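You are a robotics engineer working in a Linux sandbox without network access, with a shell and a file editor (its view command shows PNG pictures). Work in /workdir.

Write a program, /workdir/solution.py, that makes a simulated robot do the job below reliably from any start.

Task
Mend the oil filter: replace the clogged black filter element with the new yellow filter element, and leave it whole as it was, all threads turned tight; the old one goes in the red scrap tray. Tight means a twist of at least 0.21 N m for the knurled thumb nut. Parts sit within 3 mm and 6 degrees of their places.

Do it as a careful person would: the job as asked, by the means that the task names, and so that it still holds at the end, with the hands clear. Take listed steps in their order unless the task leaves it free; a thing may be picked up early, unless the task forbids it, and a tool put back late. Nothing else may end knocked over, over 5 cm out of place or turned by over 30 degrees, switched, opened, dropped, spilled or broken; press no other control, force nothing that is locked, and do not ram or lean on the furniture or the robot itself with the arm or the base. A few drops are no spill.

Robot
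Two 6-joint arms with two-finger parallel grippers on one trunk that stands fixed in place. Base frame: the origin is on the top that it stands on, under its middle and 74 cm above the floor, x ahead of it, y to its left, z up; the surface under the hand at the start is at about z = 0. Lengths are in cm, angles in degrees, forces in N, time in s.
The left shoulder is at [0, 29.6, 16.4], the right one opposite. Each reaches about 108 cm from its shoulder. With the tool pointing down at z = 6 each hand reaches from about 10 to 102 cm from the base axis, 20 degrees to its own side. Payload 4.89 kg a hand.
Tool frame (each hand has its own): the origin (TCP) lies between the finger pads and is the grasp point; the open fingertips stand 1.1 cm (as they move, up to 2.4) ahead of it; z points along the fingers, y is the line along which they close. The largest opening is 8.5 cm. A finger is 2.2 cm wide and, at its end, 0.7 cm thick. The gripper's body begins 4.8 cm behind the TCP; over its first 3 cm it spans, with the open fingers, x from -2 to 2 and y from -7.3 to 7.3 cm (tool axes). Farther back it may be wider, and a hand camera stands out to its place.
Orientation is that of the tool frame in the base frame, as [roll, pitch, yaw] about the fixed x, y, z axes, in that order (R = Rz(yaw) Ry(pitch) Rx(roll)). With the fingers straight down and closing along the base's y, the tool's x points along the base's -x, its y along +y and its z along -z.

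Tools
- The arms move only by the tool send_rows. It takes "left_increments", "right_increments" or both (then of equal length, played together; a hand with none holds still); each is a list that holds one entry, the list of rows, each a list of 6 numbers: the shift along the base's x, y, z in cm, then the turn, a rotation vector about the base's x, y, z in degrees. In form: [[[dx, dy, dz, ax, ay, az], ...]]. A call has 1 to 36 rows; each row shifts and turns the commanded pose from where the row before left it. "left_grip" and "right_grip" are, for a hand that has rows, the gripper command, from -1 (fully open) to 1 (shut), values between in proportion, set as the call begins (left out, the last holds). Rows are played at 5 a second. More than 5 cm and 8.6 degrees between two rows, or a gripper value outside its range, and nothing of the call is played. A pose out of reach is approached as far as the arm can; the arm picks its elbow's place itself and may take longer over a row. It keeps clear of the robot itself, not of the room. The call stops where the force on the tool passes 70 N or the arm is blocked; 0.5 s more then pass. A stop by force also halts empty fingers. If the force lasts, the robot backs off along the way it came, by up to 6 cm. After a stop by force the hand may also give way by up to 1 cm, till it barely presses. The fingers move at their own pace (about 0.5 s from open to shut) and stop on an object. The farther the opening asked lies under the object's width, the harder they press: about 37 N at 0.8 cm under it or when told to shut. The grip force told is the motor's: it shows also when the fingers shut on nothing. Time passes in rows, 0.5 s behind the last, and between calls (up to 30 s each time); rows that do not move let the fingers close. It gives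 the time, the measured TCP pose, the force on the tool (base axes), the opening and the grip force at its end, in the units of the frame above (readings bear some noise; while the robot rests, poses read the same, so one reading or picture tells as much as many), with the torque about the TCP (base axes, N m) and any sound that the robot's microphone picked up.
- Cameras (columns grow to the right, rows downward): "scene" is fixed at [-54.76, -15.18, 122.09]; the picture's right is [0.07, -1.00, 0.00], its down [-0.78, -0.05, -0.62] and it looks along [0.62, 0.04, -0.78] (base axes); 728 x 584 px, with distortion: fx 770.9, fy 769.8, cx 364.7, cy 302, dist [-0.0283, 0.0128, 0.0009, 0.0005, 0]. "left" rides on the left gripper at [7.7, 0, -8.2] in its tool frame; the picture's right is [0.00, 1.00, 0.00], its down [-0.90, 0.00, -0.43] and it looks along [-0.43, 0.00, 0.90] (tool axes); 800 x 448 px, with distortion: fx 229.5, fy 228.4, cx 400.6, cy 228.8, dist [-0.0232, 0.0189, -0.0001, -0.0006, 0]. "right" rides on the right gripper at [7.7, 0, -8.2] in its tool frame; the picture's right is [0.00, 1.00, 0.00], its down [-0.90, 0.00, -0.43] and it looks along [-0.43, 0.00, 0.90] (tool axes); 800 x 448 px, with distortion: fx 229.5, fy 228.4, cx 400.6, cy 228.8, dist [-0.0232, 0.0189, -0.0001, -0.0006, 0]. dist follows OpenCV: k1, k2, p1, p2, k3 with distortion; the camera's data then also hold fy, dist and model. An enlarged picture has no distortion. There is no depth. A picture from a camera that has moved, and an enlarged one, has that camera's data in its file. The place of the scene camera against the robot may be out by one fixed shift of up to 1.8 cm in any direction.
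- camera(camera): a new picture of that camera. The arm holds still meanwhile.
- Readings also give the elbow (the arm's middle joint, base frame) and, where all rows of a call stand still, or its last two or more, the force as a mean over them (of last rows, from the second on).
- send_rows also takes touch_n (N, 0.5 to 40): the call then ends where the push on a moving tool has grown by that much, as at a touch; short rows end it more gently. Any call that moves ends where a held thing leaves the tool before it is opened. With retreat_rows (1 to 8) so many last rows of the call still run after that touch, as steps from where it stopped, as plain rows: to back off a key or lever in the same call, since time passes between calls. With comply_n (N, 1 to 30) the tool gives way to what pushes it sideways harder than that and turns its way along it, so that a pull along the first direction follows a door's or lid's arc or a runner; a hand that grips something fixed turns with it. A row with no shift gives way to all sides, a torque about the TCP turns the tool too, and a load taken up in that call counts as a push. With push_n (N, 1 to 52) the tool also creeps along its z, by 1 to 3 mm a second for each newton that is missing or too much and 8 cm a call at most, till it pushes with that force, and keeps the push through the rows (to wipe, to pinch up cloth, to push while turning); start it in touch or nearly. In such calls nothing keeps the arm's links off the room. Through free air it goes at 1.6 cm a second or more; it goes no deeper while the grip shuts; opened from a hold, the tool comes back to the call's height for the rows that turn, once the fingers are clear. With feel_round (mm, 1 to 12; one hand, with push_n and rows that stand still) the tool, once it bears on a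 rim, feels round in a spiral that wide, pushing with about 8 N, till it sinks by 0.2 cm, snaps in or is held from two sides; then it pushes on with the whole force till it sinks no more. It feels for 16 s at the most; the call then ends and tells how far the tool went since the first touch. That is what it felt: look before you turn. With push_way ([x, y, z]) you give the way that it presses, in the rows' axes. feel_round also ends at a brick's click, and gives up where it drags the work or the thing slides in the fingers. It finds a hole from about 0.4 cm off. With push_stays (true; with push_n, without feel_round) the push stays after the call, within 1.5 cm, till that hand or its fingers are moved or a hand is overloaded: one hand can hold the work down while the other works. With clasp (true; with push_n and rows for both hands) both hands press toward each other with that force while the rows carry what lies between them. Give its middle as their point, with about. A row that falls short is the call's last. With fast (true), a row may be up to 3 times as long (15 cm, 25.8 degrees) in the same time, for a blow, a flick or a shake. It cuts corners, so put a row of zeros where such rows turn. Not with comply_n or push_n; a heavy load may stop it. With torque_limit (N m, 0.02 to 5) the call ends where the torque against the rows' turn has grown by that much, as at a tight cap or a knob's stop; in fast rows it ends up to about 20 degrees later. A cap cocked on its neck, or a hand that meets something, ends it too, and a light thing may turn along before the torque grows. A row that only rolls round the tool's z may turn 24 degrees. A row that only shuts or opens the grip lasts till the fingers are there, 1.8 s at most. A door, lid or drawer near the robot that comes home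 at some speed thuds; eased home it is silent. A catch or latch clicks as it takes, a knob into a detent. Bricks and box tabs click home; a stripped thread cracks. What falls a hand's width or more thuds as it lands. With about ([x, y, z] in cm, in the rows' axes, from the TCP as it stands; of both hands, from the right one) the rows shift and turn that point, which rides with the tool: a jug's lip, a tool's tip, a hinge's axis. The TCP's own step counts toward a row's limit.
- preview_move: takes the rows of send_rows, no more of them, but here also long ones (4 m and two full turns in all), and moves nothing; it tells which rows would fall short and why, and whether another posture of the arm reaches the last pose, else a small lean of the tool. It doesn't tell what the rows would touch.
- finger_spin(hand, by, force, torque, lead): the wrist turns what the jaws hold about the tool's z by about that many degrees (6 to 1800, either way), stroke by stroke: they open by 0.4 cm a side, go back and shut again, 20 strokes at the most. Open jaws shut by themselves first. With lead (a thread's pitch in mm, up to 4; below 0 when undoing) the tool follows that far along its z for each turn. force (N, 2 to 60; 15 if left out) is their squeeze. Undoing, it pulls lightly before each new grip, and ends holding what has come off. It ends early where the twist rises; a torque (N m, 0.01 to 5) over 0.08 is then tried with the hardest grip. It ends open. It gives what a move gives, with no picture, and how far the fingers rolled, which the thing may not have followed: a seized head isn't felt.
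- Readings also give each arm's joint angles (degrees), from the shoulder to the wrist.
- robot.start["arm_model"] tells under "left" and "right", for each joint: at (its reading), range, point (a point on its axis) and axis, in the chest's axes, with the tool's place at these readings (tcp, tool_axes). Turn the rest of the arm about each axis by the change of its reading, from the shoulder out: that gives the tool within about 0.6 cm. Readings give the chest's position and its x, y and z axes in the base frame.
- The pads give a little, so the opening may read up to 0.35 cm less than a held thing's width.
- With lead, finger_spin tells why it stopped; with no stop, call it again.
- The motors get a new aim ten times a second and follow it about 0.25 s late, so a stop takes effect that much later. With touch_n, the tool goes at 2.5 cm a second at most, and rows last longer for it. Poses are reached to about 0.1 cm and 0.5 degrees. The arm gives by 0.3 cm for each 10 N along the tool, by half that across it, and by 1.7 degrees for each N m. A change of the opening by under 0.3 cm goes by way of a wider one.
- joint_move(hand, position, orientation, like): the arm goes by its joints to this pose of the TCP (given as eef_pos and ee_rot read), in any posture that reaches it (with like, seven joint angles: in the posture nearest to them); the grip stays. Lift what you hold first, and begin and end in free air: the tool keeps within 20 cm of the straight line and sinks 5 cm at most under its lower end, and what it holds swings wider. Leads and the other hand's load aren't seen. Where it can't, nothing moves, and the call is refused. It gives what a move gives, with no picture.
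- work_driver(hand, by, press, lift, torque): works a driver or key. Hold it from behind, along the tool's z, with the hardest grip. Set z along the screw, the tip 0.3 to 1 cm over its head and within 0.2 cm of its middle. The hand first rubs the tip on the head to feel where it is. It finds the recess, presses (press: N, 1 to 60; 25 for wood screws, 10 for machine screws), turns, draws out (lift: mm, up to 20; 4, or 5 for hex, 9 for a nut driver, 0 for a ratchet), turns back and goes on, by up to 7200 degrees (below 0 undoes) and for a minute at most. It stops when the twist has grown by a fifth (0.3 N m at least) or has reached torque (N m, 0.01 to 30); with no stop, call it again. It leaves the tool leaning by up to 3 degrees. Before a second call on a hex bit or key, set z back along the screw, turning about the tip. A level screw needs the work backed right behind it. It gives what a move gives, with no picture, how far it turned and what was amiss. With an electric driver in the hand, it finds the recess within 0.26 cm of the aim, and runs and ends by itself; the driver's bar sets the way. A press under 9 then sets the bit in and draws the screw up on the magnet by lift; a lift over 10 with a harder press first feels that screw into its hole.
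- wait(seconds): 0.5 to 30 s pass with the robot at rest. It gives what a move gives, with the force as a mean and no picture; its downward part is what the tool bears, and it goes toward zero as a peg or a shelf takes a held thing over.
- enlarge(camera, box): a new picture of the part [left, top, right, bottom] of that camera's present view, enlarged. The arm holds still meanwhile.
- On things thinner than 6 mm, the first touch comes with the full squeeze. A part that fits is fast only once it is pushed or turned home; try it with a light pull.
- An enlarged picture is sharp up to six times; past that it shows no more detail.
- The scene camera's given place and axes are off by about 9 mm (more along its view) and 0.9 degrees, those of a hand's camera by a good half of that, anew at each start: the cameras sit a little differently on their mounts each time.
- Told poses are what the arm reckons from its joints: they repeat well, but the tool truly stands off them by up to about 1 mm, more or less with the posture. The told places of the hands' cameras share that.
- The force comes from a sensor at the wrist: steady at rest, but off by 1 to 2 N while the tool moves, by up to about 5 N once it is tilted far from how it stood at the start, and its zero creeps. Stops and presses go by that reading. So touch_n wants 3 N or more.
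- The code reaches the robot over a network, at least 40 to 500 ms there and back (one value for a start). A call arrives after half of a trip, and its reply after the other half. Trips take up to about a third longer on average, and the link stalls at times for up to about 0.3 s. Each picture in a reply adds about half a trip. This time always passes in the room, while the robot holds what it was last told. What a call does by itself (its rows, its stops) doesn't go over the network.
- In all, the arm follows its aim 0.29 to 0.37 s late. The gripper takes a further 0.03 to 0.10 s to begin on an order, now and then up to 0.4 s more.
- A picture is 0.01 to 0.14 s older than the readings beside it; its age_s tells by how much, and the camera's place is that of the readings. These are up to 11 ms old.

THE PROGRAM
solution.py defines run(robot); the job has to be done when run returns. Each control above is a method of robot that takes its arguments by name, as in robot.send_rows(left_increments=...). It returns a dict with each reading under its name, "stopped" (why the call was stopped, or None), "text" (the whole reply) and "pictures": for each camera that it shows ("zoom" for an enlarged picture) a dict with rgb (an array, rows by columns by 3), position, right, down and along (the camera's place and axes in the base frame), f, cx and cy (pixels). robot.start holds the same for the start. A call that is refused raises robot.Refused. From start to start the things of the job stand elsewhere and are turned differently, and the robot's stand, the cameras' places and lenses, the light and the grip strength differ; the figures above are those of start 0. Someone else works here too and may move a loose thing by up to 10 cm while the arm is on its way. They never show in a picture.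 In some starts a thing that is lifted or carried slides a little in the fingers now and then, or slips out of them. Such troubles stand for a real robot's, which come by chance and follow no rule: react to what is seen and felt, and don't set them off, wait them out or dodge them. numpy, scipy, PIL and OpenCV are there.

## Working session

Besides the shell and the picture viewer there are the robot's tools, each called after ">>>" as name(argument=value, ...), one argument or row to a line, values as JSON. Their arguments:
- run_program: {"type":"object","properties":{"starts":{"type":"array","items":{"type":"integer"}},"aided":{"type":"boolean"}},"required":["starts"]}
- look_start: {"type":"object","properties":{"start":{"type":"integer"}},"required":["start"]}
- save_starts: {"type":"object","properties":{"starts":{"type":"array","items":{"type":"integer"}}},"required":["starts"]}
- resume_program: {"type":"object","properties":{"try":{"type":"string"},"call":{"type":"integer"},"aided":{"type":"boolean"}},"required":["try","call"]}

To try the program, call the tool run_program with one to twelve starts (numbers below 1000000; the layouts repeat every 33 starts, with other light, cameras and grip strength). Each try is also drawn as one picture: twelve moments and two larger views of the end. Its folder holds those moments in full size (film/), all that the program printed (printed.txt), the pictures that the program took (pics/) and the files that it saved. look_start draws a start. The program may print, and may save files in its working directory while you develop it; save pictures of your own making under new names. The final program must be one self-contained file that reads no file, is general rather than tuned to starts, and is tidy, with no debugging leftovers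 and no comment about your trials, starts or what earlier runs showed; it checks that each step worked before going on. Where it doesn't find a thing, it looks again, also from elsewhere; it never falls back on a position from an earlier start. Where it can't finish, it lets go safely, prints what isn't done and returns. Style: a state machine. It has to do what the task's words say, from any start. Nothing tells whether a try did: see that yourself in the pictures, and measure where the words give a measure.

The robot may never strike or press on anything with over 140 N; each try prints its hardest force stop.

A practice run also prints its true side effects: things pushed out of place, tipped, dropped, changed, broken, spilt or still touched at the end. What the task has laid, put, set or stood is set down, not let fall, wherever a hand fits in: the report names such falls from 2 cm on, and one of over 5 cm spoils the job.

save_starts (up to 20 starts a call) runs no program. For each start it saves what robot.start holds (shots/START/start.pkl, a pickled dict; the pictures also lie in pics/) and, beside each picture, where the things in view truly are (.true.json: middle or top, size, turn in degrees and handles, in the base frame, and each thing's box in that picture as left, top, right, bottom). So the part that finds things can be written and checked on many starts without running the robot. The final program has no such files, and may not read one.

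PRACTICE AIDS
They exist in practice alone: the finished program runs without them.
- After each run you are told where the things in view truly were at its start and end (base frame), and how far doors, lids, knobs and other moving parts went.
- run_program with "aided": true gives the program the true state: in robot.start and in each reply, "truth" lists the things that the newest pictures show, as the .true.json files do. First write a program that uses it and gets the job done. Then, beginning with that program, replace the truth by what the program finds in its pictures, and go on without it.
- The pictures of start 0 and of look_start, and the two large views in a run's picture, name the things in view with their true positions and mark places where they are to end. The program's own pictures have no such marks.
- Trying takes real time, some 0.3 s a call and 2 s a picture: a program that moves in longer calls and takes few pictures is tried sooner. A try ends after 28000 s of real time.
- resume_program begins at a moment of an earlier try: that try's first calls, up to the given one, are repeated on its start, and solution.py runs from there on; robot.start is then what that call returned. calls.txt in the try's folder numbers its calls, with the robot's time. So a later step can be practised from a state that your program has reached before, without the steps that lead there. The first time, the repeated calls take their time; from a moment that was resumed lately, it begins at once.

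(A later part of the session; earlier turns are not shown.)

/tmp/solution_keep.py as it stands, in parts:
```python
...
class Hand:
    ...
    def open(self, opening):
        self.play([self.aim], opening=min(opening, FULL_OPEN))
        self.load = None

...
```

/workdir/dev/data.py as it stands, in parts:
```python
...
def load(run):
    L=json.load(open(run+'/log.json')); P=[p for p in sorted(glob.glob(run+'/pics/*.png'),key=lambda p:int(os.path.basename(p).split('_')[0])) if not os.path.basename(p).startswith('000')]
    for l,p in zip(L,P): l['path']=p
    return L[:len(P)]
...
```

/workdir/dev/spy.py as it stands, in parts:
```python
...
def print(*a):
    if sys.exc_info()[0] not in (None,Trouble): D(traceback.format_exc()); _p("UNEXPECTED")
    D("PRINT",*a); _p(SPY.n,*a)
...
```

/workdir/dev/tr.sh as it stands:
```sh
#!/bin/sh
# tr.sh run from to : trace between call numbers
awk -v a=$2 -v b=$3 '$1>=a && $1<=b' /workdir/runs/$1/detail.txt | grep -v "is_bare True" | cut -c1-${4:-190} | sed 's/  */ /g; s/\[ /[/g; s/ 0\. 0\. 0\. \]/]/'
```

>>> run_program(
  starts=[240,241,242,243,244,245,246,247,248,249,250,251],
  aided=true,
)

```text
start 240: the program ran to its end; ended at 798 s after 468 calls; force stops 0; side effects: none; picture: runs/031_start240/film.png
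truly, at the start (base frame, cm): yellow filter element middle [26.4, -14.2, 2.9], turned -95.0 degrees; blue filter housing middle [16.0, -10.0, 8.1], turned -90.0 degrees; knurled thumb nut middle [16.0, -10.0, 12.8], turned -90.0 degrees; red scrap tray top [20.3, 11.9, 0.4], turned -72.0 degrees; leaflet middle [45.4, -14.0, 13.3], turned -103.0 degrees
truly, at the end (base frame, cm): blue filter housing middle [16.0, -10.0, 8.1], turned -108.0 degrees; knurled thumb nut middle [16.0, -10.0, 12.8], turned 11.0 degrees; clogged black filter element middle [20.7, 12.5, 3.3], turned -90.0 degrees; red scrap tray top [20.3, 11.9, 0.4], turned -72.0 degrees
258 Trouble: the right arm stopped: stopped in row 6 (right hand): the held thing left the tool; the commanded pose is now the measured one.
276 Trouble: the right arm stopped: stopped in row 6 (right hand): the held thing left the tool; the commanded pose is now the measured one.
288 Trouble: the thumb nut does not lie as it seemed from afar.
303 Trouble: the right arm stopped: stopped in row 6 (right hand): the held thing left the tool; the commanded pose is now the measured one.
461 The thumb nut is tightened with 0.38 N m.
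468 Done: the new element is in, the nut is tight and the old element is in the tray.

start 241: the program ran to its end; ended at 706 s after 406 calls; force stops 0; side effects: none; picture: runs/031_start241/film.png
truly, at the start (base frame, cm): yellow filter element middle [20.8, -22.8, 2.9], turned 86.0 degrees; blue filter housing middle [31.0, -5.0, 8.1], turned -90.0 degrees; knurled thumb nut middle [31.0, -5.0, 12.8], turned -90.0 degrees; red scrap tray top [40.7, 20.2, 0.4], turned -57.0 degrees; leaflet middle [58.6, -16.0, 13.3], turned -104.0 degrees; red scrap tray middle [40.7, 20.2, 1.4], turned -57.0 degrees
truly, at the end (base frame, cm): yellow filter element middle [31.0, -5.0, 7.1], turned 73.0 degrees; blue filter housing middle [31.0, -5.0, 8.1], turned -90.0 degrees; knurled thumb nut middle [31.0, -5.0, 12.8], turned 127.0 degrees; clogged black filter element middle [41.4, 21.0, 3.3], turned -75.0 degrees; red scrap tray top [40.7, 20.2, 0.4], turned -57.0 degrees
232 Trouble: the new element is not where it was.
399 The thumb nut is tightened with 0.33 N m.
406 Done: the new element is in, the nut is tight and the old element is in the tray.

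start 242: the program ran to its end; ended at 900 s after 492 calls; force stops 0; side effects: none; picture: runs/031_start242/film.png
truly, at the start (base frame, cm): yellow filter element middle [10.4, -20.3, 2.9], turned 106.0 degrees; blue filter housing middle [21.0, -5.0, 8.1], turned -90.0 degrees; knurled thumb nut middle [21.0, -5.0, 12.8], turned -90.0 degrees; red scrap tray top [15.4, 19.4, 0.4], turned -130.0 degrees; leaflet middle [45.8, -9.7, 13.3], turned -109.0 degrees
truly, at the end (base frame, cm): 
87 Trouble: the left arm stopped: stopped in row 2 (left hand): the held thing left the tool; the commanded pose is now the measured one.
106 Trouble: the left arm stopped: stopped in row 10 (left hand): the held thing left the tool; the commanded pose is now the measured one.
133 Trouble: the right arm stopped: stopped in row 10 (right hand): the held thing left the tool; the commanded pose is now the measured one.
179 Trouble: something is in the way of the new element.
258 Trouble: the right arm stopped: stopped in row 5 (right hand): the held thing left the tool; the commanded pose is now the measured one.
362 Trouble: the housing is not where it was.
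485 The thumb nut is tightened with 0.38 N m.
492 Done: the new element is in, the nut is tight and the old element is in the tray.

start 243: the program ran to its end; ended at 839 s after 453 calls; force stops 0; side effects: none; picture: runs/031_start243/film.png
truly, at the start (base frame, cm): yellow filter element middle [2.4, -29.0, 2.9], turned -13.0 degrees; blue filter housing middle [6.0, -10.0, 8.1], turned -90.0 degrees; knurled thumb nut middle [6.0, -10.0, 12.8], turned -90.0 degrees; red scrap tray top [13.0, 15.8, 0.4], turned -127.0 degrees; leaflet middle [36.0, -20.5, 13.3], turned -72.0 degrees
truly, at the end (base frame, cm): blue filter housing middle [6.0, -10.0, 8.1], turned -44.0 degrees; knurled thumb nut middle [6.0, -10.0, 12.8], turned 64.0 degrees; clogged black filter element middle [12.3, 16.1, 3.3], turned -90.0 degrees; red scrap tray top [13.0, 15.8, 0.4], turned -127.0 degrees
277 Trouble: the housing is not where it was.
446 The thumb nut is tightened with 0.37 N m.
453 Done: the new element is in, the nut is tight and the old element is in the tray.

start 244: the program ran to its end; ended at 745 s after 381 calls; force stops 0; side effects: none; picture: runs/031_start244/film.png
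truly, at the start (base frame, cm): yellow filter element middle [37.8, -8.0, 2.9], turned -17.0 degrees; blue filter housing middle [26.0, -10.0, 8.1], turned -90.0 degrees; knurled thumb nut middle [26.0, -10.0, 12.8], turned -90.0 degrees; red scrap tray top [37.2, 12.3, 0.4], turned -107.0 degrees; leaflet middle [59.6, -20.2, 13.3], turned -87.0 degrees; red scrap tray middle [37.2, 12.3, 1.4], turned -107.0 degrees
truly, at the end (base frame, cm): yellow filter element middle [26.0, -10.0, 7.1], turned -17.0 degrees; blue filter housing middle [26.0, -10.0, 8.1], turned -75.0 degrees; knurled thumb nut middle [26.0, -10.0, 12.8], turned -13.0 degrees; clogged black filter element middle [37.1, 12.2, 3.3], turned -60.0 degrees; red scrap tray top [37.2, 12.3, 0.4], turned -107.0 degrees
232 Trouble: the housing is not where it was.
374 The thumb nut is tightened with 0.35 N m.
381 Done: the new element is in, the nut is tight and the old element is in the tray.

start 245: the program ran to its end; ended at 714 s after 382 calls; force stops 0; side effects: none; picture: runs/031_start245/film.png
truly, at the start (base frame, cm): yellow filter element middle [14.1, -19.1, 2.9], turned -166.0 degrees; blue filter housing middle [11.0, -5.0, 8.1], turned -90.0 degrees; knurled thumb nut middle [11.0, -5.0, 12.8], turned -90.0 degrees; red scrap tray top [5.5, 23.6, 0.4], turned -80.0 degrees; leaflet middle [38.0, -4.7, 13.3], turned -88.0 degrees
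truly, at the end (base frame, cm): yellow filter element middle [11.0, -5.0, 7.1], turned -165.0 degrees; blue filter housing middle [11.0, -5.1, 8.1], turned -139.0 degrees; knurled thumb nut middle [11.0, -5.0, 12.8], turned 20.0 degrees; clogged black filter element middle [5.3, 24.1, 3.3], turned -150.0 degrees; red scrap tray top [5.5, 23.6, 0.4], turned -80.0 degrees
375 The thumb nut is tightened with 0.38 N m.
382 Done: the new element is in, the nut is tight and the old element is in the tray.

start 246: the program ran to its end; ended at 689 s after 377 calls; force stops 0; side effects: none; picture: runs/031_start246/film.png
truly, at the start (base frame, cm): yellow filter element middle [20.7, -28.2, 2.9], turned 146.0 degrees; blue filter housing middle [16.0, -5.0, 8.1], turned -90.0 degrees; knurled thumb nut middle [16.0, -5.0, 12.8], turned -90.0 degrees; red scrap tray top [15.1, 15.2, 0.4], turned -60.0 degrees; leaflet middle [40.6, 8.2, 13.3], turned -103.0 degrees
truly, at the end (base frame, cm): yellow filter element middle [16.0, -5.0, 7.1], turned 146.0 degrees; blue filter housing middle [16.0, -5.1, 8.1], turned -90.0 degrees; knurled thumb nut middle [16.0, -5.0, 12.8], turned 51.0 degrees; clogged black filter element middle [15.1, 15.3, 3.3], turned -75.0 degrees; red scrap tray top [15.1, 15.2, 0.4], turned -60.0 degrees
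370 The thumb nut is tightened with 0.41 N m.
377 Done: the new element is in, the nut is tight and the old element is in the tray.

start 247: the program ran to its end; ended at 676 s after 386 calls; force stops 0; side effects: none; picture: runs/031_start247/film.png
truly, at the start (base frame, cm): yellow filter element middle [11.4, -28.5, 2.9], turned 55.0 degrees; blue filter housing middle [16.0, -10.0, 8.1], turned -90.0 degrees; knurled thumb nut middle [16.0, -10.0, 12.8], turned -90.0 degrees; red scrap tray top [21.9, 14.8, 0.4], turned -122.0 degrees; leaflet middle [45.8, 3.2, 13.3], turned -98.0 degrees
truly, at the end (base frame, cm): yellow filter element middle [16.0, -10.0, 7.1], turned 57.0 degrees; blue filter housing middle [16.0, -10.0, 8.1], turned -147.0 degrees; knurled thumb nut middle [16.0, -10.0, 12.8], turned 166.0 degrees; clogged black filter element middle [21.2, 14.6, 3.3], turned -150.0 degrees; red scrap tray top [21.9, 14.8, 0.4], turned -122.0 degrees
379 The thumb nut is tightened with 0.41 N m.
386 Done: the new element is in, the nut is tight and the old element is in the tray.

start 248: the program ran to its end; ended at 810 s after 388 calls; force stops 0; side effects: none; picture: runs/031_start248/film.png
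truly, at the start (base frame, cm): yellow filter element middle [-0.3, -30.4, 2.9], turned -120.0 degrees; blue filter housing middle [6.0, -10.0, 8.1], turned -90.0 degrees; knurled thumb nut middle [6.0, -10.0, 12.8], turned -90.0 degrees; red scrap tray top [12.9, 16.2, 0.4], turned -103.0 degrees; leaflet middle [37.1, -14.9, 13.3], turned -91.0 degrees
truly, at the end (base frame, cm): yellow filter element middle [6.0, -10.0, 7.1], turned -128.0 degrees; blue filter housing middle [6.0, -9.9, 8.1], turned -90.0 degrees; knurled thumb nut middle [6.0, -10.0, 12.8], turned 61.0 degrees; clogged black filter element middle [12.5, 16.0, 3.3], turned -75.0 degrees; red scrap tray top [12.9, 16.2, 0.4], turned -103.0 degrees
381 The thumb nut is tightened with 0.36 N m.
388 Done: the new element is in, the nut is tight and the old element is in the tray.

start 249: the program ran to its end; ended at 694 s after 393 calls; force stops 0; side effects: none; picture: runs/031_start249/film.png
truly, at the start (base frame, cm): yellow filter element middle [25.7, -31.4, 2.9], turned -155.0 degrees; blue filter housing middle [31.0, -5.0, 8.1], turned -90.0 degrees; knurled thumb nut middle [31.0, -5.0, 12.8], turned -90.0 degrees; red scrap tray top [35.6, 18.7, 0.4], turned -63.0 degrees; leaflet middle [61.5, -6.8, 13.3], turned -76.0 degrees; red scrap tray middle [35.6, 18.7, 1.4], turned -63.0 degrees
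truly, at the end (base frame, cm): yellow filter element middle [31.0, -5.1, 7.1], turned -159.0 degrees; blue filter housing middle [31.0, -5.0, 8.1], turned -90.0 degrees; knurled thumb nut middle [31.0, -5.0, 12.8], turned 106.0 degrees; clogged black filter element middle [36.5, 18.8, 3.3], turned -75.0 degrees; red scrap tray top [35.6, 18.7, 0.4], turned -63.0 degrees
386 The thumb nut is tightened with 0.36 N m.
393 Done: the new element is in, the nut is tight and the old element is in the tray.

start 250: the program ran to its end; ended at 788 s after 391 calls; force stops 0; side effects: none; picture: runs/031_start250/film.png
truly, at the start (base frame, cm): yellow filter element middle [21.0, -32.4, 2.9], turned -147.0 degrees; blue filter housing middle [31.0, -5.0, 8.1], turned -90.0 degrees; knurled thumb nut middle [31.0, -5.0, 12.8], turned -90.0 degrees; red scrap tray top [27.7, 13.5, 0.4], turned -81.0 degrees; leaflet middle [62.9, 6.1, 13.3], turned -81.0 degrees; red scrap tray middle [27.7, 13.5, 1.4], turned -81.0 degrees
truly, at the end (base frame, cm): yellow filter element middle [31.1, -5.0, 7.1], turned -150.0 degrees; blue filter housing middle [31.0, -5.0, 8.1], turned -91.0 degrees; knurled thumb nut middle [31.0, -5.0, 12.8], turned 16.0 degrees; clogged black filter element middle [26.9, 13.0, 3.3], turned -30.0 degrees; red scrap tray top [27.7, 13.5, 0.4], turned -81.0 degrees
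384 The thumb nut is tightened with 0.43 N m.
391 Done: the new element is in, the nut is tight and the old element is in the tray.

start 251: the program ran to its end; ended at 1082 s after 522 calls; force stops 0; side effects: none; picture: runs/031_start251/film.png
truly, at the start (base frame, cm): yellow filter element middle [2.6, -21.9, 2.9], turned 121.0 degrees; blue filter housing middle [16.0, -10.0, 8.1], turned -90.0 degrees; knurled thumb nut middle [16.0, -10.0, 12.8], turned -90.0 degrees; leaflet middle [47.4, -10.3, 13.3], turned -94.0 degrees
truly, at the end (base frame, cm): yellow filter element middle [16.0, -10.1, 7.1], turned 120.0 degrees; blue filter housing middle [16.0, -10.0, 8.1], turned -92.0 degrees; knurled thumb nut middle [16.0, -10.0, 12.8], turned -47.0 degrees; clogged black filter element middle [7.5, 21.3, 3.3], turned -135.0 degrees; red scrap tray top [8.0, 21.0, 0.4], turned -87.0 degrees
176 Trouble: the right arm stopped: stopped in row 7 (right hand): the held thing left the tool; the commanded pose is now the measured one.
187 Trouble: the thumb nut is not where it was.
356 Trouble: the thumb nut has slipped out.
515 The thumb nut is tightened with 0.42 N m.
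522 Done: the new element is in, the nut is tight and the old element is in the tray.
```

```bash
cd /workdir; ls runs/031_start242 runs/031_start242/film; tail -15 runs/031_start242/detail.txt; grep -l "UNEXPECTED\|Traceback" runs/031_*/detail.txt; grep -c "FELL SHORT" runs/031_*/detail.txt
```

```text
runs/031_start242:
calls.txt
detail.txt
film
film.png
log.json
pics
printed.txt
solution.py

runs/031_start242/film:
00_0s.png
01_37s.png
02_72s.png
03_111s.png
04_164s.png
05_232s.png
06_291s.png
07_404s.png
08_560s.png
09_691s.png
10_808s.png
11_900s.png
478  878.4    tw 0.01 3.09
479  879.7    tw 0.24 3.09
480  880.9    tw 0.27 3.09
481  882.1    tw 0.2 3.09
482  883.4    tw 0.36 3.09
483  884.6    tw 0.37 3.09
484  885.9    tw -0.02 4.8
485  887.1    tw -0.01 4.8
485  887.1   PRINT The thumb nut is tightened with 0.38 N m.
486  887.1   examine right thumb nut True [20.98 -4.95 12.92  0.    0.    0.  ] sup 1.0 lik 0.93 
486  887.1  check_work
488  891.7   hover right [15.65 19.23 23.8  60.    0.    0.  ] clr 10.8 -45 
489  891.7   examine right old element True [ 15.62  19.15   3.33 195.    -0.23   0.  ] sup 0.99 lik 0.56 
490  891.7   find_tray right None [15.45 19.37  1.4  50.28  0.    0.  ] sup 0 lik 0.97 
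492  900.0  PRINT Done: the new element is in, the nut is tight and the old element is in the tray.
runs/031_start240/detail.txt:0
runs/031_start241/detail.txt:0
runs/031_start242/detail.txt:0
runs/031_start243/detail.txt:0
runs/031_start244/detail.txt:1
runs/031_start245/detail.txt:2
runs/031_start246/detail.txt:0
runs/031_start247/detail.txt:0
runs/031_start248/detail.txt:0
runs/031_start249/detail.txt:0
runs/031_start250/detail.txt:1
runs/031_start251/detail.txt:0
```

View /workdir/runs/031_start242/film.png

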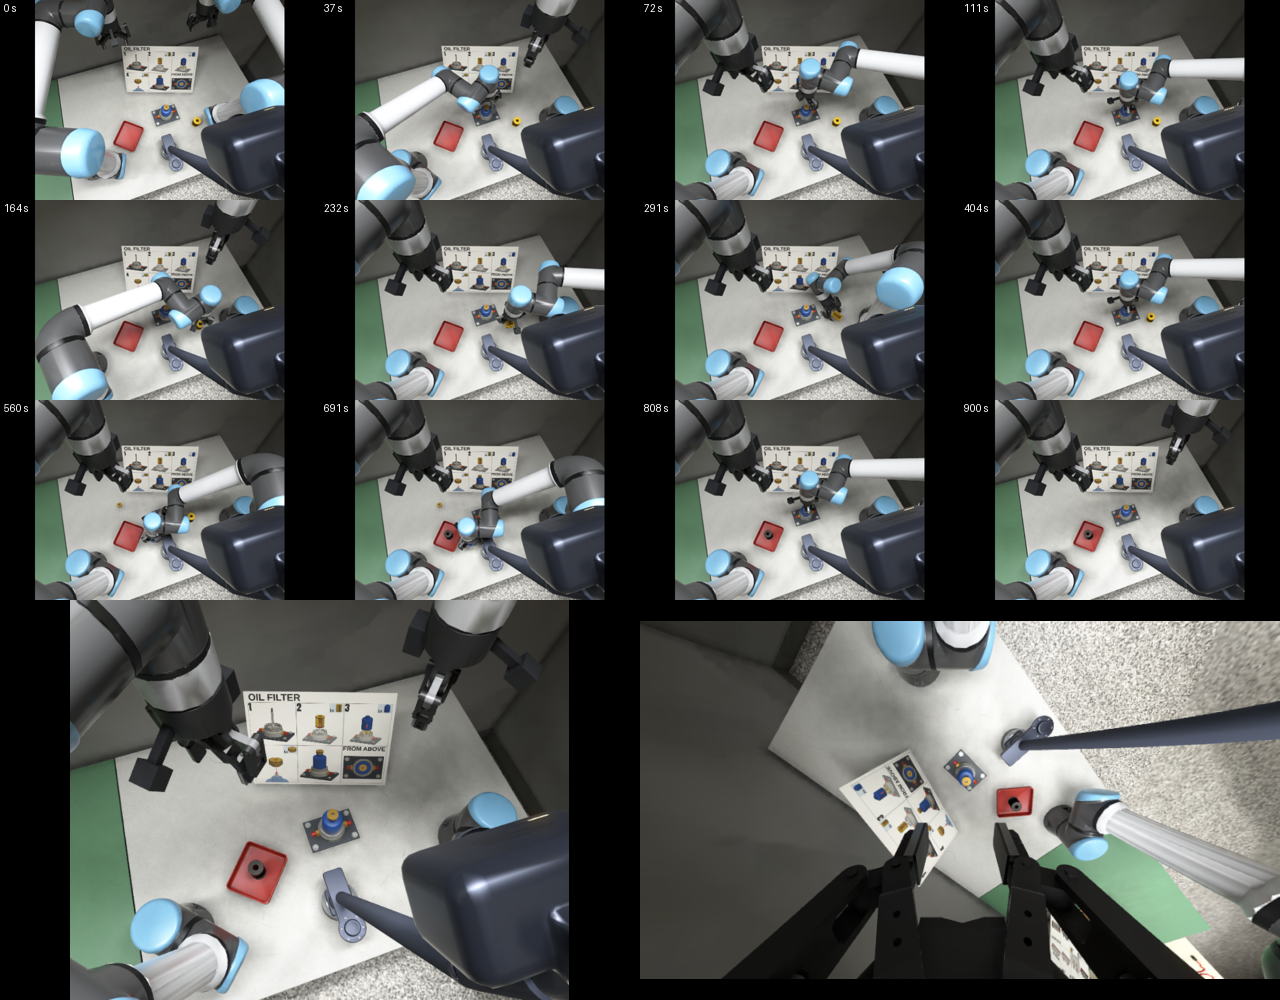

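```bash
cd /workdir; grep -B3 -A3 "FELL SHORT" runs/031_start24[45]/detail.txt runs/031_start250/detail.txt | cut -c1-260; echo; dev/tr.sh 031_start242 160 200 220; grep -n "examine right new element\|examine right housing" runs/031_start242/detail.txt | tail -8 | cut -c1-200
```

```text
runs/031_start244/detail.txt-221  423.5     measure_grasp right True [-0.04 -0.14 -1.85 -0.3 ] [26.13 -9.88  8.16] sup 0.96 lik 0.84 ERR [ 0.23  0.22 -0.04] 1 
runs/031_start244/detail.txt-221  423.5    lower right 1.06 [ 0.2  1.  -0.4] sup 0 lik 0 
runs/031_start244/detail.txt-222  442.8       ! the right tool went since the first touch: [0.01, -0.04, 0.01] [26.14, -10.07, 8.99] [2.7, 4.5, 8.8] 4.25
runs/031_start244/detail.txt:223  444.1    FELL SHORT 5 [ 26.07 -10.02  10.01 180.3    0.7    0.  ] [ 26.14 -10.07   8.99 179.     0.    -0.7 ] [2.5 4.5 8.6] [36.6, -6.4, 0.0, 137.0, 131.0, 89.4, -142.4]
runs/031_start244/detail.txt-224  445.5        ! stopped in row 3 (right hand): touch [26.13, -10.08, 9.0] [2.6, 3.8, 0.4] 4.25
runs/031_start244/detail.txt-225  445.5     measure_grasp right True [-0.   -0.16 -1.9  -0.3 ] [26.14 -9.89  7.11] sup 0.93 lik 0.87 ERR [0.14 0.21 0.01] 1 
runs/031_start244/detail.txt-225  445.5    lower right 0.01 [2.6 3.8 0.4] sup 0 lik 0 
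--
runs/031_start245/detail.txt-250  449.4     measure_grasp right True [-0.01  0.07 -1.9  -0.1 ] [11.03 -5.04  8.25] sup 0.94 lik 0.76 ERR [ 0.03 -0.14  0.05] 0 
runs/031_start245/detail.txt-250  449.4    lower right 1.15 [-0.2 -0.2 -0.7] sup 0 lik 0 
runs/031_start245/detail.txt-251  468.6       ! the right tool went since the first touch: [0.05, -0.1, 0.0] [11.15, -5.11, 9.05] [0.7, -0.4, 5.6] 4.41
runs/031_start245/detail.txt:252  469.8    FELL SHORT 5 [ 11.08  -4.99  10.15 135.2   -0.2    0.2 ] [ 11.15  -5.1    9.05 136.    -0.7    0.  ] [ 1.2 -0.4  5.9] [60.5, -7.2, 0.0, 137.5, 130.5, 89.3, -75.4]
runs/031_start245/detail.txt-253  470.9        ! stopped in row 2 (right hand): touch [11.15, -5.09, 9.05] [0.0, 0.5, 1.0] 4.41
runs/031_start245/detail.txt-254  470.9     measure_grasp right True [ 0.1   0.08 -1.96 -0.1 ] [11.01 -5.07  7.09] sup 0.9 lik 0.79 ERR [ 0.01 -0.07 -0.01] 0 
runs/031_start245/detail.txt-254  470.9    lower right -0.01 [0.  0.5 1. ] sup 0 lik 0 
--
runs/031_start245/detail.txt-279  507.7     measure_grasp right True [-0.02  0.05 -0.96  0.2 ] [11.   -5.01 10.52] sup 0.77 lik 0.91 ERR [ 0.   -0.11 -0.08] 0 
runs/031_start245/detail.txt-279  507.7    lower right 2.42 [-0.6 -1.3 -0.9] sup 0 lik 0 
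runs/031_start245/detail.txt-280  527.3       ! the right tool went since the first touch: [-0.01, -0.18, -0.02] [11.04, -5.18, 9.0] [5.4, 16.3, 0.2] 5.71
runs/031_start245/detail.txt:281  528.5    FELL SHORT 5 [ 11.04  -4.97  11.48 120.    -0.1    0.  ] [ 11.04  -5.18   9.   118.8   -1.1   -0.5 ] [ 5.7 17.1 -1.5] [60.6, -7.6, 0.0, 138.2, 131.6, 89.4, -58.1]
runs/031_start245/detail.txt-282  529.4        ! stopped in row 1 (right hand): touch [11.05, -5.18, 9.0] [-0.2, 1.3, 0.0] 5.71
runs/031_start245/detail.txt-283  529.4     measure_grasp right True [ 0.06  0.04 -0.91  0.2 ] [10.99 -5.12  8.09] sup 0.86 lik 0.87 ERR [-0.01 -0.02 -0.01] 0 
runs/031_start245/detail.txt-283  529.4    lower right -0.01 [-0.2  1.3  0. ] sup 0 lik 0 
--
runs/031_start250/detail.txt-249  500.0     measure_grasp right True [-0.03 -0.09 -1.88 -0.2 ] [31.04 -4.98  8.32] sup 0.96 lik 0.86 ERR [-0.06 -0.08  0.02] 1 
runs/031_start250/detail.txt-249  500.0    lower right 1.22 [-0.2 -0.2 -0.6] sup 0 lik 0 
runs/031_start250/detail.txt-250  519.4       ! the right tool went since the first touch: [0.0, -0.06, 0.01] [31.09, -5.02, 9.01] [-2.8, -1.2, 8.9] 4.29
runs/031_start250/detail.txt:251  520.7    FELL SHORT 5 [ 31.12  -4.95  10.2  -45.3    0.4    0.4 ] [ 31.09  -5.01   9.01 -45.7   -0.4   -0.3 ] [-2.7 -0.9  8.5] [38.7, 4.1, 0.0, 126.5, 130.4, 90.5, 84.4]
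runs/031_start250/detail.txt-252  522.1        ! stopped in row 3 (right hand): touch [31.09, -5.03, 9.0] [0.0, 0.0, 0.8] 4.29
runs/031_start250/detail.txt-253  522.1     measure_grasp right True [-0.03 -0.1  -1.87 -0.2 ] [31.   -5.08  7.13] sup 0.89 lik 0.89 ERR [-0.1  -0.08  0.03] 0 
runs/031_start250/detail.txt-253  522.1    lower right 0.03 [0.  0.  0.8] sup 0 lik 0 

162 276.9 examine right new element True [14.05 -22.26 2.2 29.39 90. 0. ] sup 1.0 lik 0.99 ERR [0.05 0.04 0. ] 90 
162 276.9 pick_up right new element [[15.01 -21.72 2.72 29.39 45. 0. ]]
163 279.0 hover right new element [15.01 -21.72 2.72 29.39 45. 0. ] clr 4.0 -45 
166 285.1 examine right new element True [14.07 -22.25 2.2 29.57 90. 0. ] sup 0.98 lik 0.99 ERR [0.07 0.05 0. ] 90 
170 291.0 examine right new element True [14.07 -22.22 2.2 29.48 90. 0. ] sup 0.99 lik 0.99 ERR [0.07 0.08 0. ] 90 
174 296.5 measure_grasp right True [-0.4 0.02 -1.27 45.2 ] [14.02 -22.18 19.19] sup 0.98 lik 0.84 ERR [0.02 0.02 -0.01] 90 
174 296.5 set_aside right
174 296.5 free_spot right (array([14., -18.]), '.') 
175 302.4 hover right [14.62 -17.98 4.08 180. -45.2 0. ] clr 2.9 -45 
176 302.4 measure_grasp right True [-0.46 -0.05 -1.32 40.99] [14. -17.81 18.58] sup 0.96 lik 0.86 ERR [-0. 0.09 -0.02] 180 
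179 307.2 ! stopped in row 6 (right hand): the held thing left the tool [14.48, -17.91, 8.04] [2.1, 0.8, 1.1] 0.0
179 307.2 PRINT Trouble: something is in the way of the new element.
179 307.2 recover
182 315.3 get_element_ready
182 315.3 find right new element
184 315.3 examine right new element True [14.09 -18.02 2.9 -0.35 0. 0. ] sup 1.0 lik 0.98 ERR [0.09 -0.02 0. ] 180 
186 318.7 examine right new element True [14.08 -18.02 2.9 -0.35 0. 0. ] sup 1.0 lik 0.98 ERR [0.08 -0.02 0. ] 180 
187 320.4 bring_in_reach new element
187 320.4 remove_nut
187 320.4 lift_off thumb nut
187 320.4 unscrew
188 322.5 hover right [21.01 -4.99 14.4 180. 0. 0. ] clr 8.9 -45 
188 322.5 arc (np.float64(-101.67), np.float64(198.33)) 
191 331.8 examine right thumb nut True [21.03 -4.9 12.92] sup 1.0 lik 0.89 ERR [0.03 0.1 0.02] 0 
196 341.8 pull_at_nut 9.2 [-1.1 -1.4 0.1] [20.98 -5. 14.46] 12.85 
197 346.0 turn_nut False [0.6 -1.2 0.7] 0.02 
185:340  618.0     examine right new element True [ 14.06 -17.97   2.9   -0.35   0.     0.  ] sup 1.0 lik 0.99 ERR [0.06 0.03 0.  ] 180 
197:358  657.8   examine right new element True [21.07 -4.85  7.28  0.    0.    0.  ] sup 1.0 lik 0.97 
203:362  665.8     examine right housing False [  9.98   5.99   3.9  195.     0.     0.  ] sup 0.96 lik 0.9 
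208:366  671.9    examine right housing True [8.65 8.67 3.9  0.01 0.   0.  ] sup 0.97 lik 0.89 [2.4s]
209:368  676.6    examine right housing True [8.69 8.68 3.9  0.01 0.   0.  ] sup 0.89 lik 0.85 
214:373  685.1     examine right housing True [8.66 8.69 3.9  0.01 0.   0.  ] sup 0.98 lik 0.88 
215:376  691.1     examine right housing True [8.67 8.69 3.9  0.01 0.   0.  ] sup 0.87 lik 0.83 
223:391  713.5   examine right housing True [20.97 -4.99  8.    0.    0.    0.  ] sup 0.92 lik 0.93 
```

```bash
cd /workdir; dev/tr.sh 031_start242 336 366 220; python3 - <<'E'
import json
L=json.load(open('runs/031_start242/log.json'))
for i,l in enumerate(L):
    t=l['truth']
    print(i,l['tag'][-50:],l['cam'],l['kind'],None if t is None else [(x['name'][:6],x.get('tilt')) for x in t])
E
ls runs/031_start242/pics | head -300 | tr '\n' ' '
```

```text
336 612.3 examine right new element True [14.02 -17.96 2.9 -0.35 0. 0. ] sup 1.0 lik 0.98 ERR [0.02 0.04 0. ] 180 
340 618.0 examine right new element True [14.06 -17.97 2.9 -0.35 0. 0. ] sup 1.0 lik 0.99 ERR [0.06 0.03 0. ] 180 
344 623.3 measure_grasp right True [0.03 -0.02 -1.85 0.1 ] [14.02 -17.94 17.91] sup 1.0 lik 0.89 ERR [0.12 0.06 0.01] 180 
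345 625.5 hover right [21.04 -5. 8.95 195. -0.1 0. ] clr 4.1 -45 
346 625.5 measure_grasp right True [-0. -0.05 -1.84 0.1 ] [20.99 -4.95 17.87] sup 0.98 lik 0.91 ERR [0.09 0.05 -0.03] 180 
349 628.0 measure_grasp right True [-0.01 -0.03 -1.85 0.1 ] [20.99 -4.99 16.75] sup 0.98 lik 0.91 ERR [0.09 0.11 0.05] 180 
351 635.1 ! stopped in row 23 (right hand): touch [21.07, -5.02, 9.58] [1.4, 0.8, -0.7] 4.41
352 635.1 measure_grasp right True [0. -0.06 -1.85 0.1 ] [21.05 -4.96 7.73] sup 0.95 lik 0.82 ERR [0.05 0.14 0.03] 179 
352 635.1 lower right 0.63 [1.4 0.8 -0.7] sup 0 lik 0 
353 653.3 ! the right tool went since the first touch: [0.04, 0.16, 0.0] [21.11, -4.84, 8.95] [3.7, -18.8, 10.0] 4.41
354 654.5 ! stopped in row 3 (right hand): touch [21.11, -4.86, 8.96] [1.6, -0.6, 0.8] 4.41
355 654.5 measure_grasp right True [0.03 -0.04 -1.83 0.1 ] [21.06 -4.85 7.13] sup 0.95 lik 0.83 ERR [0.06 0.05 0.03] 179 
355 654.5 lower right 0.03 [1.6 -0.6 0.8] sup 0 lik 0 
358 657.8 examine right new element True [21.07 -4.85 7.28] sup 1.0 lik 0.97 
358 657.8 fit_housing
358 657.8 slide_on housing
358 657.8 bring_in_reach housing
358 657.8 pick_up right housing .
359 660.9 hover right housing [9.98 5.99 4.8 195. 0. 0. ] clr 3.0 -45 
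362 665.8 examine right housing False [9.98 5.99 3.9 195. 0. 0. ] sup 0.96 lik 0.9 
362 665.8 PRINT Trouble: the housing is not where it was.
362 665.8 recover
364 671.9 fit_housing
364 671.9 find right housing
366 671.9 examine right housing True [8.65 8.67 3.9 0.01 0. 0. ] sup 0.97 lik 0.89 [2.4s]
0 look_round /survey  right camera [('yellow', 0), ('blue f', 0), ('knurle', 0), ('red sc', None), ('leafle', 0)]
1 look_round /survey  right camera [('yellow', 0), ('blue f', 0), ('knurle', 0), ('red sc', None), ('leafle', 0)]
2 look_round /survey  right camera [('yellow', 0), ('blue f', 0), ('knurle', 0), ('red sc', None), ('leafle', 0)]
3 look_round /survey  right camera [('yellow', 0), ('blue f', 0), ('knurle', 0), ('red sc', None), ('leafle', 0), ('red sc', 0)]
4 look_round /survey  right camera [('yellow', 0), ('blue f', 0), ('knurle', 0), ('red sc', None), ('leafle', 0)]
5 look_round /survey  right camera [('yellow', 0), ('blue f', 0), ('knurle', 0), ('red sc', None), ('leafle', 0)]
6 look_round /survey  right camera [('yellow', 0), ('blue f', 0), ('knurle', 0), ('red sc', None), ('leafle', 0)]
7 look_round /survey /examine thumb nut right enlarge [('yellow', 0), ('blue f', 0), ('knurle', 0), ('red sc', None), ('leafle', 0)]
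8 learn_left_camera  left camera [('yellow', 0), ('blue f', 0), ('knurle', 0), ('red sc', None), ('leafle', 0), ('red sc', 0)]
9 learn_left_camera  left enlarge [('yellow', 0), ('blue f', 0), ('knurle', 0), ('red sc', None), ('leafle', 0), ('red sc', 0)]
10 learn_left_camera  left enlarge [('yellow', 0), ('blue f', 0), ('knurle', 0), ('red sc', None), ('leafle', 0), ('red sc', 0)]
11 learn_left_camera  left enlarge [('yellow', 0), ('blue f', 0), ('knurle', 0), ('red sc', None), ('leafle', 0), ('red sc', 0)]
12 learn_left_camera  left enlarge [('yellow', 0), ('blue f', 0), ('knurle', 0), ('red sc', None), ('leafle', 0), ('red sc', 0)]
13 learn_right_camera  right camera [('yellow', 0), ('blue f', 0), ('knurle', 0), ('red sc', None), ('leafle', 0), ('red sc', 0)]
14 learn_right_camera  right enlarge [('yellow', 0), ('blue f', 0), ('knurle', 0), ('red sc', None), ('leafle', 0), ('red sc', 0)]
15 learn_right_camera  right enlarge [('yellow', 0), ('blue f', 0), ('knurle', 0), ('red sc', None), ('leafle', 0), ('red sc', 0)]
16 learn_right_camera  right enlarge [('yellow', 0), ('blue f', 0), ('knurle', 0), ('red sc', None), ('leafle', 0), ('red sc', 0)]
17 learn_right_camera  right enlarge [('yellow', 0), ('blue f', 0), ('knurle', 0), ('red sc', None), ('leafle', 0), ('red sc', 0)]
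18 learn_right_camera /gauge_stud /examine thumb nut right enlarge [('yellow', 0), ('blue f', 0), ('knurle', 0), ('red sc', None), ('leafle', 0), ('red sc', 0)]
19 learn_right_camera /gauge_stud  right enlarge [('yellow', 0), ('blue f', 0), ('knurle', 0), ('red sc', None), ('leafle', 0), ('red sc', 0)]
20 learn_right_camera /gauge_stud  right enlarge [('yellow', 0), ('blue f', 0), ('knurle', 0), ('red sc', None), ('leafle', 0), ('red sc', 0)]
21 ew element/pick_up new element/examine new element left enlarge [('yellow', 0), ('blue f', 0), ('knurle', 0), ('red sc', None), ('leafle', 0), ('red sc', 0)]
22 ew element/pick_up new element/examine new element left enlarge [('yellow', 0), ('blue f', 0), ('knurle', 0), ('red sc', None), ('leafle', 0), ('red sc', 0)]
23 ach new element/pick_up new element/measure_grasp  left enlarge [('yellow', 0), ('blue f', 0), ('knurle', 0), ('red sc', None), ('leafle', 0), ('red sc', 0)]
24 get_element_ready /find new element left camera [('yellow', 0), ('blue f', 0), ('knurle', 0), ('red sc', None), ('leafle', 0), ('red sc', 0)]
25 lement_ready /find new element/examine new element left enlarge [('yellow', 0), ('blue f', 0), ('knurle', 0), ('red sc', None), ('leafle', 0), ('red sc', 0)]
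26 lement_ready /find new element/examine new element left enlarge [('yellow', 0), ('blue f', 0), ('knurle', 0), ('red sc', None), ('leafle', 0), ('red sc', 0)]
27 ew element/pick_up new element/examine new element left enlarge [('yellow', 0), ('blue f', 0), ('knurle', 0), ('red sc', None), ('leafle', 0), ('red sc', 0)]
28 ew element/pick_up new element/examine new element left enlarge [('yellow', 0), ('blue f', 0), ('knurle', 0), ('red sc', None), ('leafle', 0), ('red sc', 0)]
29 ach new element/pick_up new element/measure_grasp  left enlarge [('yellow', 0), ('blue f', 0), ('knurle', 0), ('red sc', None), ('leafle', 0)]
30 get_element_ready /find new element left camera [('yellow', 90), ('blue f', 0), ('knurle', 0), ('red sc', None), ('leafle', 0), ('red sc', 0)]
31 get_element_ready /find new element left camera [('yellow', 90), ('blue f', 0), ('knurle', 0), ('red sc', None), ('leafle', 0), ('red sc', 0)]
32 lement_ready /find new element/examine new element left enlarge [('yellow', 90), ('blue f', 0), ('knurle', 0), ('red sc', None), ('leafle', 0), ('red sc', 0)]
33 lement_ready /find new element/examine new element left enlarge [('yellow', 90), ('blue f', 0), ('knurle', 0), ('red sc', None), ('leafle', 0), ('red sc', 0)]
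34 ew element/pick_up new element/examine new element right enlarge [('yellow', 90), ('blue f', 0), ('knurle', 0), ('red sc', None), ('red sc', 0), ('leafle', 0)]
35 ew element/pick_up new element/examine new element right enlarge [('yellow', 90), ('blue f', 0), ('knurle', 0), ('red sc', None), ('red sc', 0), ('leafle', 0)]
36 ach new element/pick_up new element/measure_grasp  right enlarge [('yellow', 90), ('blue f', 0), ('knurle', 0), ('red sc', None), ('red sc', 0), ('leafle', 0)]
37 get_element_ready /find new element right camera [('yellow', 90), ('blue f', 0), ('knurle', 0), ('red sc', None), ('leafle', 0), ('red sc', 0)]
38 lement_ready /find new element/examine new element right enlarge [('yellow', 90), ('blue f', 0), ('knurle', 0), ('red sc', None), ('leafle', 0), ('red sc', 0)]
39 lement_ready /find new element/examine new element right enlarge [('yellow', 90), ('blue f', 0), ('knurle', 0), ('red sc', None), ('leafle', 0), ('red sc', 0)]
40 ew element/pick_up new element/examine new element right enlarge [('yellow', 90), ('blue f', 0), ('knurle', 0), ('red sc', None), ('leafle', 0), ('red sc', 0)]
41 ew element/pick_up new element/examine new element right enlarge [('yellow', 90), ('blue f', 0), ('knurle', 0), ('red sc', None), ('leafle', 0), ('red sc', 0)]
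42 ach new element/pick_up new element/measure_grasp  right enlarge [('yellow', 90), ('blue f', 0), ('knurle', 0), ('red sc', None), ('leafle', 0), ('red sc', 0)]
43 ing_in_reach new element/set_aside /measure_grasp  right enlarge [('yellow', 90), ('blue f', 0), ('knurle', 0), ('red sc', None), ('leafle', 0)]
44 ement_ready /bring_in_reach new element/set_aside  right camera [('yellow', 90), ('blue f', 0), ('knurle', 0), ('red sc', None), ('leafle', 0)]
45 set_aside /lower /measure_grasp  right enlarge [('yellow', 90), ('blue f', 0), ('knurle', 0), ('red sc', None), ('leafle', 0), ('red sc', 0)]
46 n_reach new element/set_aside /examine new element right enlarge [('yellow', 90), ('blue f', 0), ('knurle', 0), ('red sc', None), ('leafle', 0)]
47 ew element/pick_up new element/examine new element right enlarge [('yellow', 90), ('blue f', 0), ('knurle', 0), ('red sc', None), ('leafle', 0), ('red sc', 0)]
48 ew element/pick_up new element/examine new element right enlarge [('yellow', 90), ('blue f', 0), ('knurle', 0), ('red sc', None), ('leafle', 0), ('red sc', 0)]
49 ach new element/pick_up new element/measure_grasp  right enlarge [('yellow', 90), ('blue f', 0), ('knurle', 0), ('red sc', None), ('leafle', 0)]
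50 ing_in_reach new element/set_aside /measure_grasp  right enlarge [('yellow', 180), ('blue f', 0), ('knurle', 0), ('red sc', None), ('leafle', 0), ('red sc', 0)]
51 ement_ready /bring_in_reach new element/set_aside  right camera [('yellow', 180), ('blue f', 0), ('knurle', 0), ('red sc', None), ('leafle', 0), ('red sc', 0)]
52 get_element_ready /find new element right camera [('yellow', 180), ('blue f', 0), ('knurle', 0), ('red sc', None), ('leafle', 0), ('red sc', 0)]
53 lement_ready /find new element/examine new element right enlarge [('yellow', 180), ('blue f', 0), ('knurle', 0), ('red sc', None), ('leafle', 0), ('red sc', 0)]
54 lement_ready /find new element/examine new element right enlarge [('yellow', 180), ('blue f', 0), ('knurle', 0), ('red sc', None), ('leafle', 0), ('red sc', 0)]
55 lift_off thumb nut/unscrew /examine thumb nut right enlarge [('yellow', 180), ('blue f', 0), ('knurle', 0), ('red sc', None), ('leafle', 0), ('red sc', 0)]
56 remove_nut /lift_off thumb nut/measure_grasp  right enlarge [('yellow', 180), ('blue f', 0), ('knurle', 0), ('red sc', None), ('leafle', 0), ('red sc', 0)]
57 remove_nut /find thumb nut right camera [('yellow', 180), ('blue f', 0), ('knurle', 90), ('red sc', None), ('leafle', 0), ('red sc', 0)]
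58 remove_nut /find thumb nut/examine thumb nut right enlarge [('yellow', 180), ('blue f', 0), ('knurle', 90), ('red sc', None), ('leafle', 0), ('red sc', 0)]
59 remove_nut /find thumb nut/examine thumb nut right enlarge [('yellow', 180), ('blue f', 0), ('knurle', 90), ('red sc', None), ('leafle', 0), ('red sc', 0)]
60 each thumb nut/pick_up thumb nut/examine thumb nut right enlarge [('yellow', 180), ('blue f', 0), ('knurle', 90), ('red sc', None), ('leafle', 0), ('red sc', 0)]
61 each thumb nut/pick_up thumb nut/examine thumb nut right enlarge [('yellow', 180), ('blue f', 0), ('knurle', 90), ('red sc', None), ('leafle', 0), ('red sc', 0)]
62 n_reach thumb nut/pick_up thumb nut/measure_grasp  right enlarge [('yellow', 180), ('blue f', 0), ('knurle', 92), ('red sc', None), ('leafle', 0), ('red sc', 0)]
63 bring_in_reach thumb nut/set_aside /measure_grasp  right enlarge [('yellow', 180), ('blue f', 0), ('knurle', 2), ('red sc', None), ('red sc', 0), ('leafle', 0)]
64 remove_nut /bring_in_reach thumb nut/set_aside  right camera [('yellow', 180), ('blue f', 0), ('knurle', 2), ('red sc', None), ('red sc', 0), ('leafle', 0)]
65 set_aside /lower /measure_grasp  right enlarge [('yellow', 180), ('blue f', 0), ('knurle', 2), ('red sc', None), ('red sc', 0), ('leafle', 0)]
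66 ng_in_reach thumb nut/set_aside /examine thumb nut right enlarge [('yellow', 180), ('blue f', 0), ('knurle', 0), ('red sc', None), ('red sc', 0), ('leafle', 0)]
67 remove_housing /lift_off housing/examine housing right enlarge [('yellow', 180), ('blue f', 0), ('knurle', 0), ('red sc', None), ('leafle', 0), ('red sc', 0)]
68 remove_housing /lift_off housing/measure_grasp  right enlarge [('yellow', 180), ('blue f', 0), ('knurle', 0), ('clogge', 0), ('red sc', None), ('leafle', 0), ('red sc', 0)]
69 remove_housing /set_aside /measure_grasp  right enlarge [('yellow', 180), ('blue f', 0), ('knurle', 0), ('red sc', None), ('red sc', 0), ('leafle', 0)]
70 remove_housing /set_aside  right camera [('yellow', 180), ('blue f', 0), ('knurle', 0), ('clogge', 0), ('red sc', None), ('red sc', 0), ('leafle', 0)]
71 set_aside /lower /measure_grasp  right enlarge [('yellow', 180), ('blue f', 0), ('knurle', 0), ('clogge', 0), ('red sc', None), ('red sc', 0), ('leafle', 0)]
72 remove_housing /set_aside /examine housing right enlarge [('yellow', 180), ('blue f', 0), ('knurle', 0), ('clogge', 0), ('red sc', None), ('red sc', 0), ('leafle', 0)]
73 _element /lift_off old element/examine old element right enlarge [('yellow', 180), ('blue f', 0), ('knurle', 0), ('clogge', 0), ('red sc', None), ('leafle', 0), ('red sc', 0)]
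74 p_old_element /lift_off old element/measure_grasp  right enlarge [('yellow', 180), ('blue f', 0), ('knurle', 0), ('clogge', 0), ('red sc', None), ('leafle', 0), ('red sc', 0)]
75 scrap_old_element /put_in_tray /find_tray  right camera [('yellow', 180), ('blue f', 0), ('knurle', 0), ('clogge', 0), ('red sc', None), ('red sc', 0), ('leafle', 0)]
76 scrap_old_element /put_in_tray /measure_grasp  right enlarge [('yellow', 180), ('blue f', 0), ('knurle', 0), ('clogge', 0), ('red sc', None), ('red sc', 0), ('leafle', 0)]
77 scrap_old_element /put_in_tray  right camera [('yellow', 180), ('blue f', 0), ('knurle', 0), ('clogge', 0), ('red sc', None), ('red sc', 0), ('leafle', 0)]
78 put_in_tray /lower /measure_grasp  right enlarge [('yellow', 180), ('blue f', 0), ('knurle', 0), ('clogge', 0), ('red sc', None), ('red sc', 0), ('leafle', 0)]
79 crap_old_element /put_in_tray /examine old element right enlarge [('yellow', 180), ('blue f', 0), ('knurle', 0), ('clogge', 0), ('red sc', None), ('red sc', 0), ('leafle', 0)]
80 scrap_old_element /find_tray  right camera [('yellow', 180), ('blue f', 0), ('knurle', 0), ('clogge', 0), ('red sc', None), ('red sc', 0), ('leafle', 0)]
81 ew element/pick_up new element/examine new element right enlarge [('yellow', 180), ('blue f', 0), ('knurle', 0), ('clogge', 0), ('red sc', None), ('leafle', 0), ('red sc', 0)]
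82 ew element/pick_up new element/examine new element right enlarge [('yellow', 180), ('blue f', 0), ('knurle', 0), ('clogge', 0), ('red sc', None), ('leafle', 0), ('red sc', 0)]
83 _on new element/pick_up new element/measure_grasp  right enlarge [('yellow', 180), ('blue f', 0), ('knurle', 0), ('clogge', 0), ('red sc', None), ('leafle', 0), ('red sc', 0)]
84 t_new_element /slide_on new element/measure_grasp  right enlarge [('yellow', 180), ('blue f', 0), ('knurle', 0), ('clogge', 0), ('red sc', None), ('leafle', 0), ('red sc', 0)]
85 t_new_element /slide_on new element/measure_grasp  right enlarge [('yellow', 180), ('blue f', 0), ('knurle', 0), ('clogge', 0), ('red sc', None), ('leafle', 0), ('red sc', 0)]
86 slide_on new element/lower /measure_grasp  right enlarge [('yellow', 179), ('blue f', 0), ('knurle', 0), ('clogge', 0), ('red sc', None), ('leafle', 0), ('red sc', 0)]
87 slide_on new element/lower /measure_grasp  right enlarge [('yellow', 179), ('blue f', 0), ('knurle', 0), ('clogge', 0), ('red sc', None), ('leafle', 0), ('red sc', 0)]
88 fit_new_element /examine new element right enlarge []
89 slide_on housing/pick_up housing/examine housing right enlarge []
90 fit_housing /find housing right camera []
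91 fit_housing /find housing/examine housing right enlarge []
92 fit_housing /find housing/examine housing right enlarge []
93 slide_on housing/pick_up housing/examine housing right enlarge []
94 slide_on housing/pick_up housing/examine housing right enlarge []
95 slide_on housing/pick_up housing/measure_grasp  right enlarge []
96 fit_housing /slide_on housing/measure_grasp  right enlarge []
97 fit_housing /slide_on housing/measure_grasp  right enlarge []
98 slide_on housing/lower /measure_grasp  right enlarge []
99 fit_housing /examine housing right enlarge []
100 screw_down /pick_up thumb nut/examine thumb nut right enlarge []
101 screw_down /pick_up thumb nut/examine thumb nut right enlarge []
102 screw_down /pick_up thumb nut/measure_grasp  right enlarge []
103 screw_down /set_nut_on_stud /measure_grasp  right enlarge []
104 screw_down /set_nut_on_stud /measure_grasp  right enlarge []
105 set_nut_on_stud /lower /measure_grasp  right enlarge []
106 fit_nut /examine thumb nut right enlarge []
107 check_work /examine old element right enlarge []
108 check_work /find_tray  right camera []
000_left.json 000_left.png 000_right.json 000_right.png 000_scene.json 000_scene.png 006_right.json 006_right.png 008_right.json 008_right.png 011_right.json 011_right.png 013_right.json 013_right.png 015_right.json 015_right.png 018_right.json 018_right.png 019_right.json 019_right.png 020_zoom.json 020_zoom.png 028_left.json 028_left.png 029_zoom.json 029_zoom.png 033_zoom.json 033_zoom.png 038_zoom.json 038_zoom.png 042_zoom.json 042_zoom.png 051_right.json 051_right.png 052_zoom.json 052_zoom.png 055_zoom.json 055_zoom.png 060_zoom.json 060_zoom.png 064_zoom.json 064_zoom.png 071_zoom.json 071_zoom.png 081_zoom.json 081_zoom.png 086_zoom.json 086_zoom.png 099_zoom.json 099_zoom.png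 104_zoom.json 104_zoom.png 108_zoom.json 108_zoom.png 113_left.json 113_left.png 114_zoom.json 114_zoom.png 116_zoom.json 116_zoom.png 122_zoom.json 122_zoom.png 126_zoom.json 126_zoom.png 130_zoom.json 130_zoom.png 135_left.json 135_left.png 139_left.json 139_left.png 140_zoom.json 140_zoom.png 142_zoom.json 142_zoom.png 152_zoom.json 152_zoom.png 155_zoom.json 155_zoom.png 162_zoom.json 162_zoom.png 166_right.json 166_right.png 167_zoom.json 167_zoom.png 169_zoom.json 169_zoom.png 175_zoom.json 175_zoom.png 178_zoom.json 178_zoom.png 183_zoom.json 183_zoom.png 185_zoom.json 185_zoom.png 186_right.json 186_right.png 191_zoom.json 191_zoom.png 195_zoom.json 195_zoom.png 199_zoom.json 199_zoom.png 204_zoom.json 204_zoom.png 208_zoom.json 208_zoom.png 210_zoom.json 210_zoom.png 211_right.json 211_right.png 218_right.json 218_right.png 219_zoom.json 219_zoom.png 221_zoom.json 221_zoom.png 227_zoom.json 227_zoom.png 299_zoom.json 299_zoom.png 304_right.json 304_right.png 305_zoom.json 305_zoom.png 307_zoom.json 307_zoom.png 312_zoom.json 312_zoom.png 317_zoom.json 317_zoom.png 321_zoom.json 321_zoom.png 323_zoom.json 323_zoom.png 324_right.json 324_right.png 329_zoom.json 329_zoom.png 332_zoom.json 332_zoom.png 336_zoom.json 336_zoom.png 342_zoom.json 342_zoom.png 344_zoom.json 344_zoom.png 345_right.json 345_right.png 351_zoom.json 351_zoom.png 354_zoom.json 354_zoom.png 357_zoom.json 357_zoom.png 365_zoom.json 365_zoom.png 367_right.json 367_right.png 368_zoom.json 368_zoom.png 372_right.json 372_right.png 375_zoom.json 375_zoom.png 378_zoom.json 378_zoom.png 379_right.json 379_right.png 383_zoom.json 383_zoom.png 387_zoom.json 387_zoom.png 392_zoom.json 392_zoom.png 394_zoom.json 394_zoom.png 397_zoom.json 397_zoom.png 400_zoom.json 400_zoom.png 404_zoom.json 404_zoom.png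 407_zoom.json 407_zoom.png 411_zoom.json 411_zoom.png 414_right.json 414_right.png 415_zoom.json 415_zoom.png 417_zoom.json 417_zoom.png 422_zoom.json 422_zoom.png 426_zoom.json 426_zoom.png 430_zoom.json 430_zoom.png 432_zoom.json 432_zoom.png 434_zoom.json 434_zoom.png 438_zoom.json 438_zoom.png 441_zoom.json 441_zoom.png 445_zoom.json 445_zoom.png 450_zoom.json 450_zoom.png 454_zoom.json 454_zoom.png 457_zoom.json 457_zoom.png 461_zoom.json 461_zoom.png 468_zoom.json 468_zoom.png 540_zoom.json 540_zoom.png 543_zoom.json 543_zoom.png 544_right.json 544_right.png 
```

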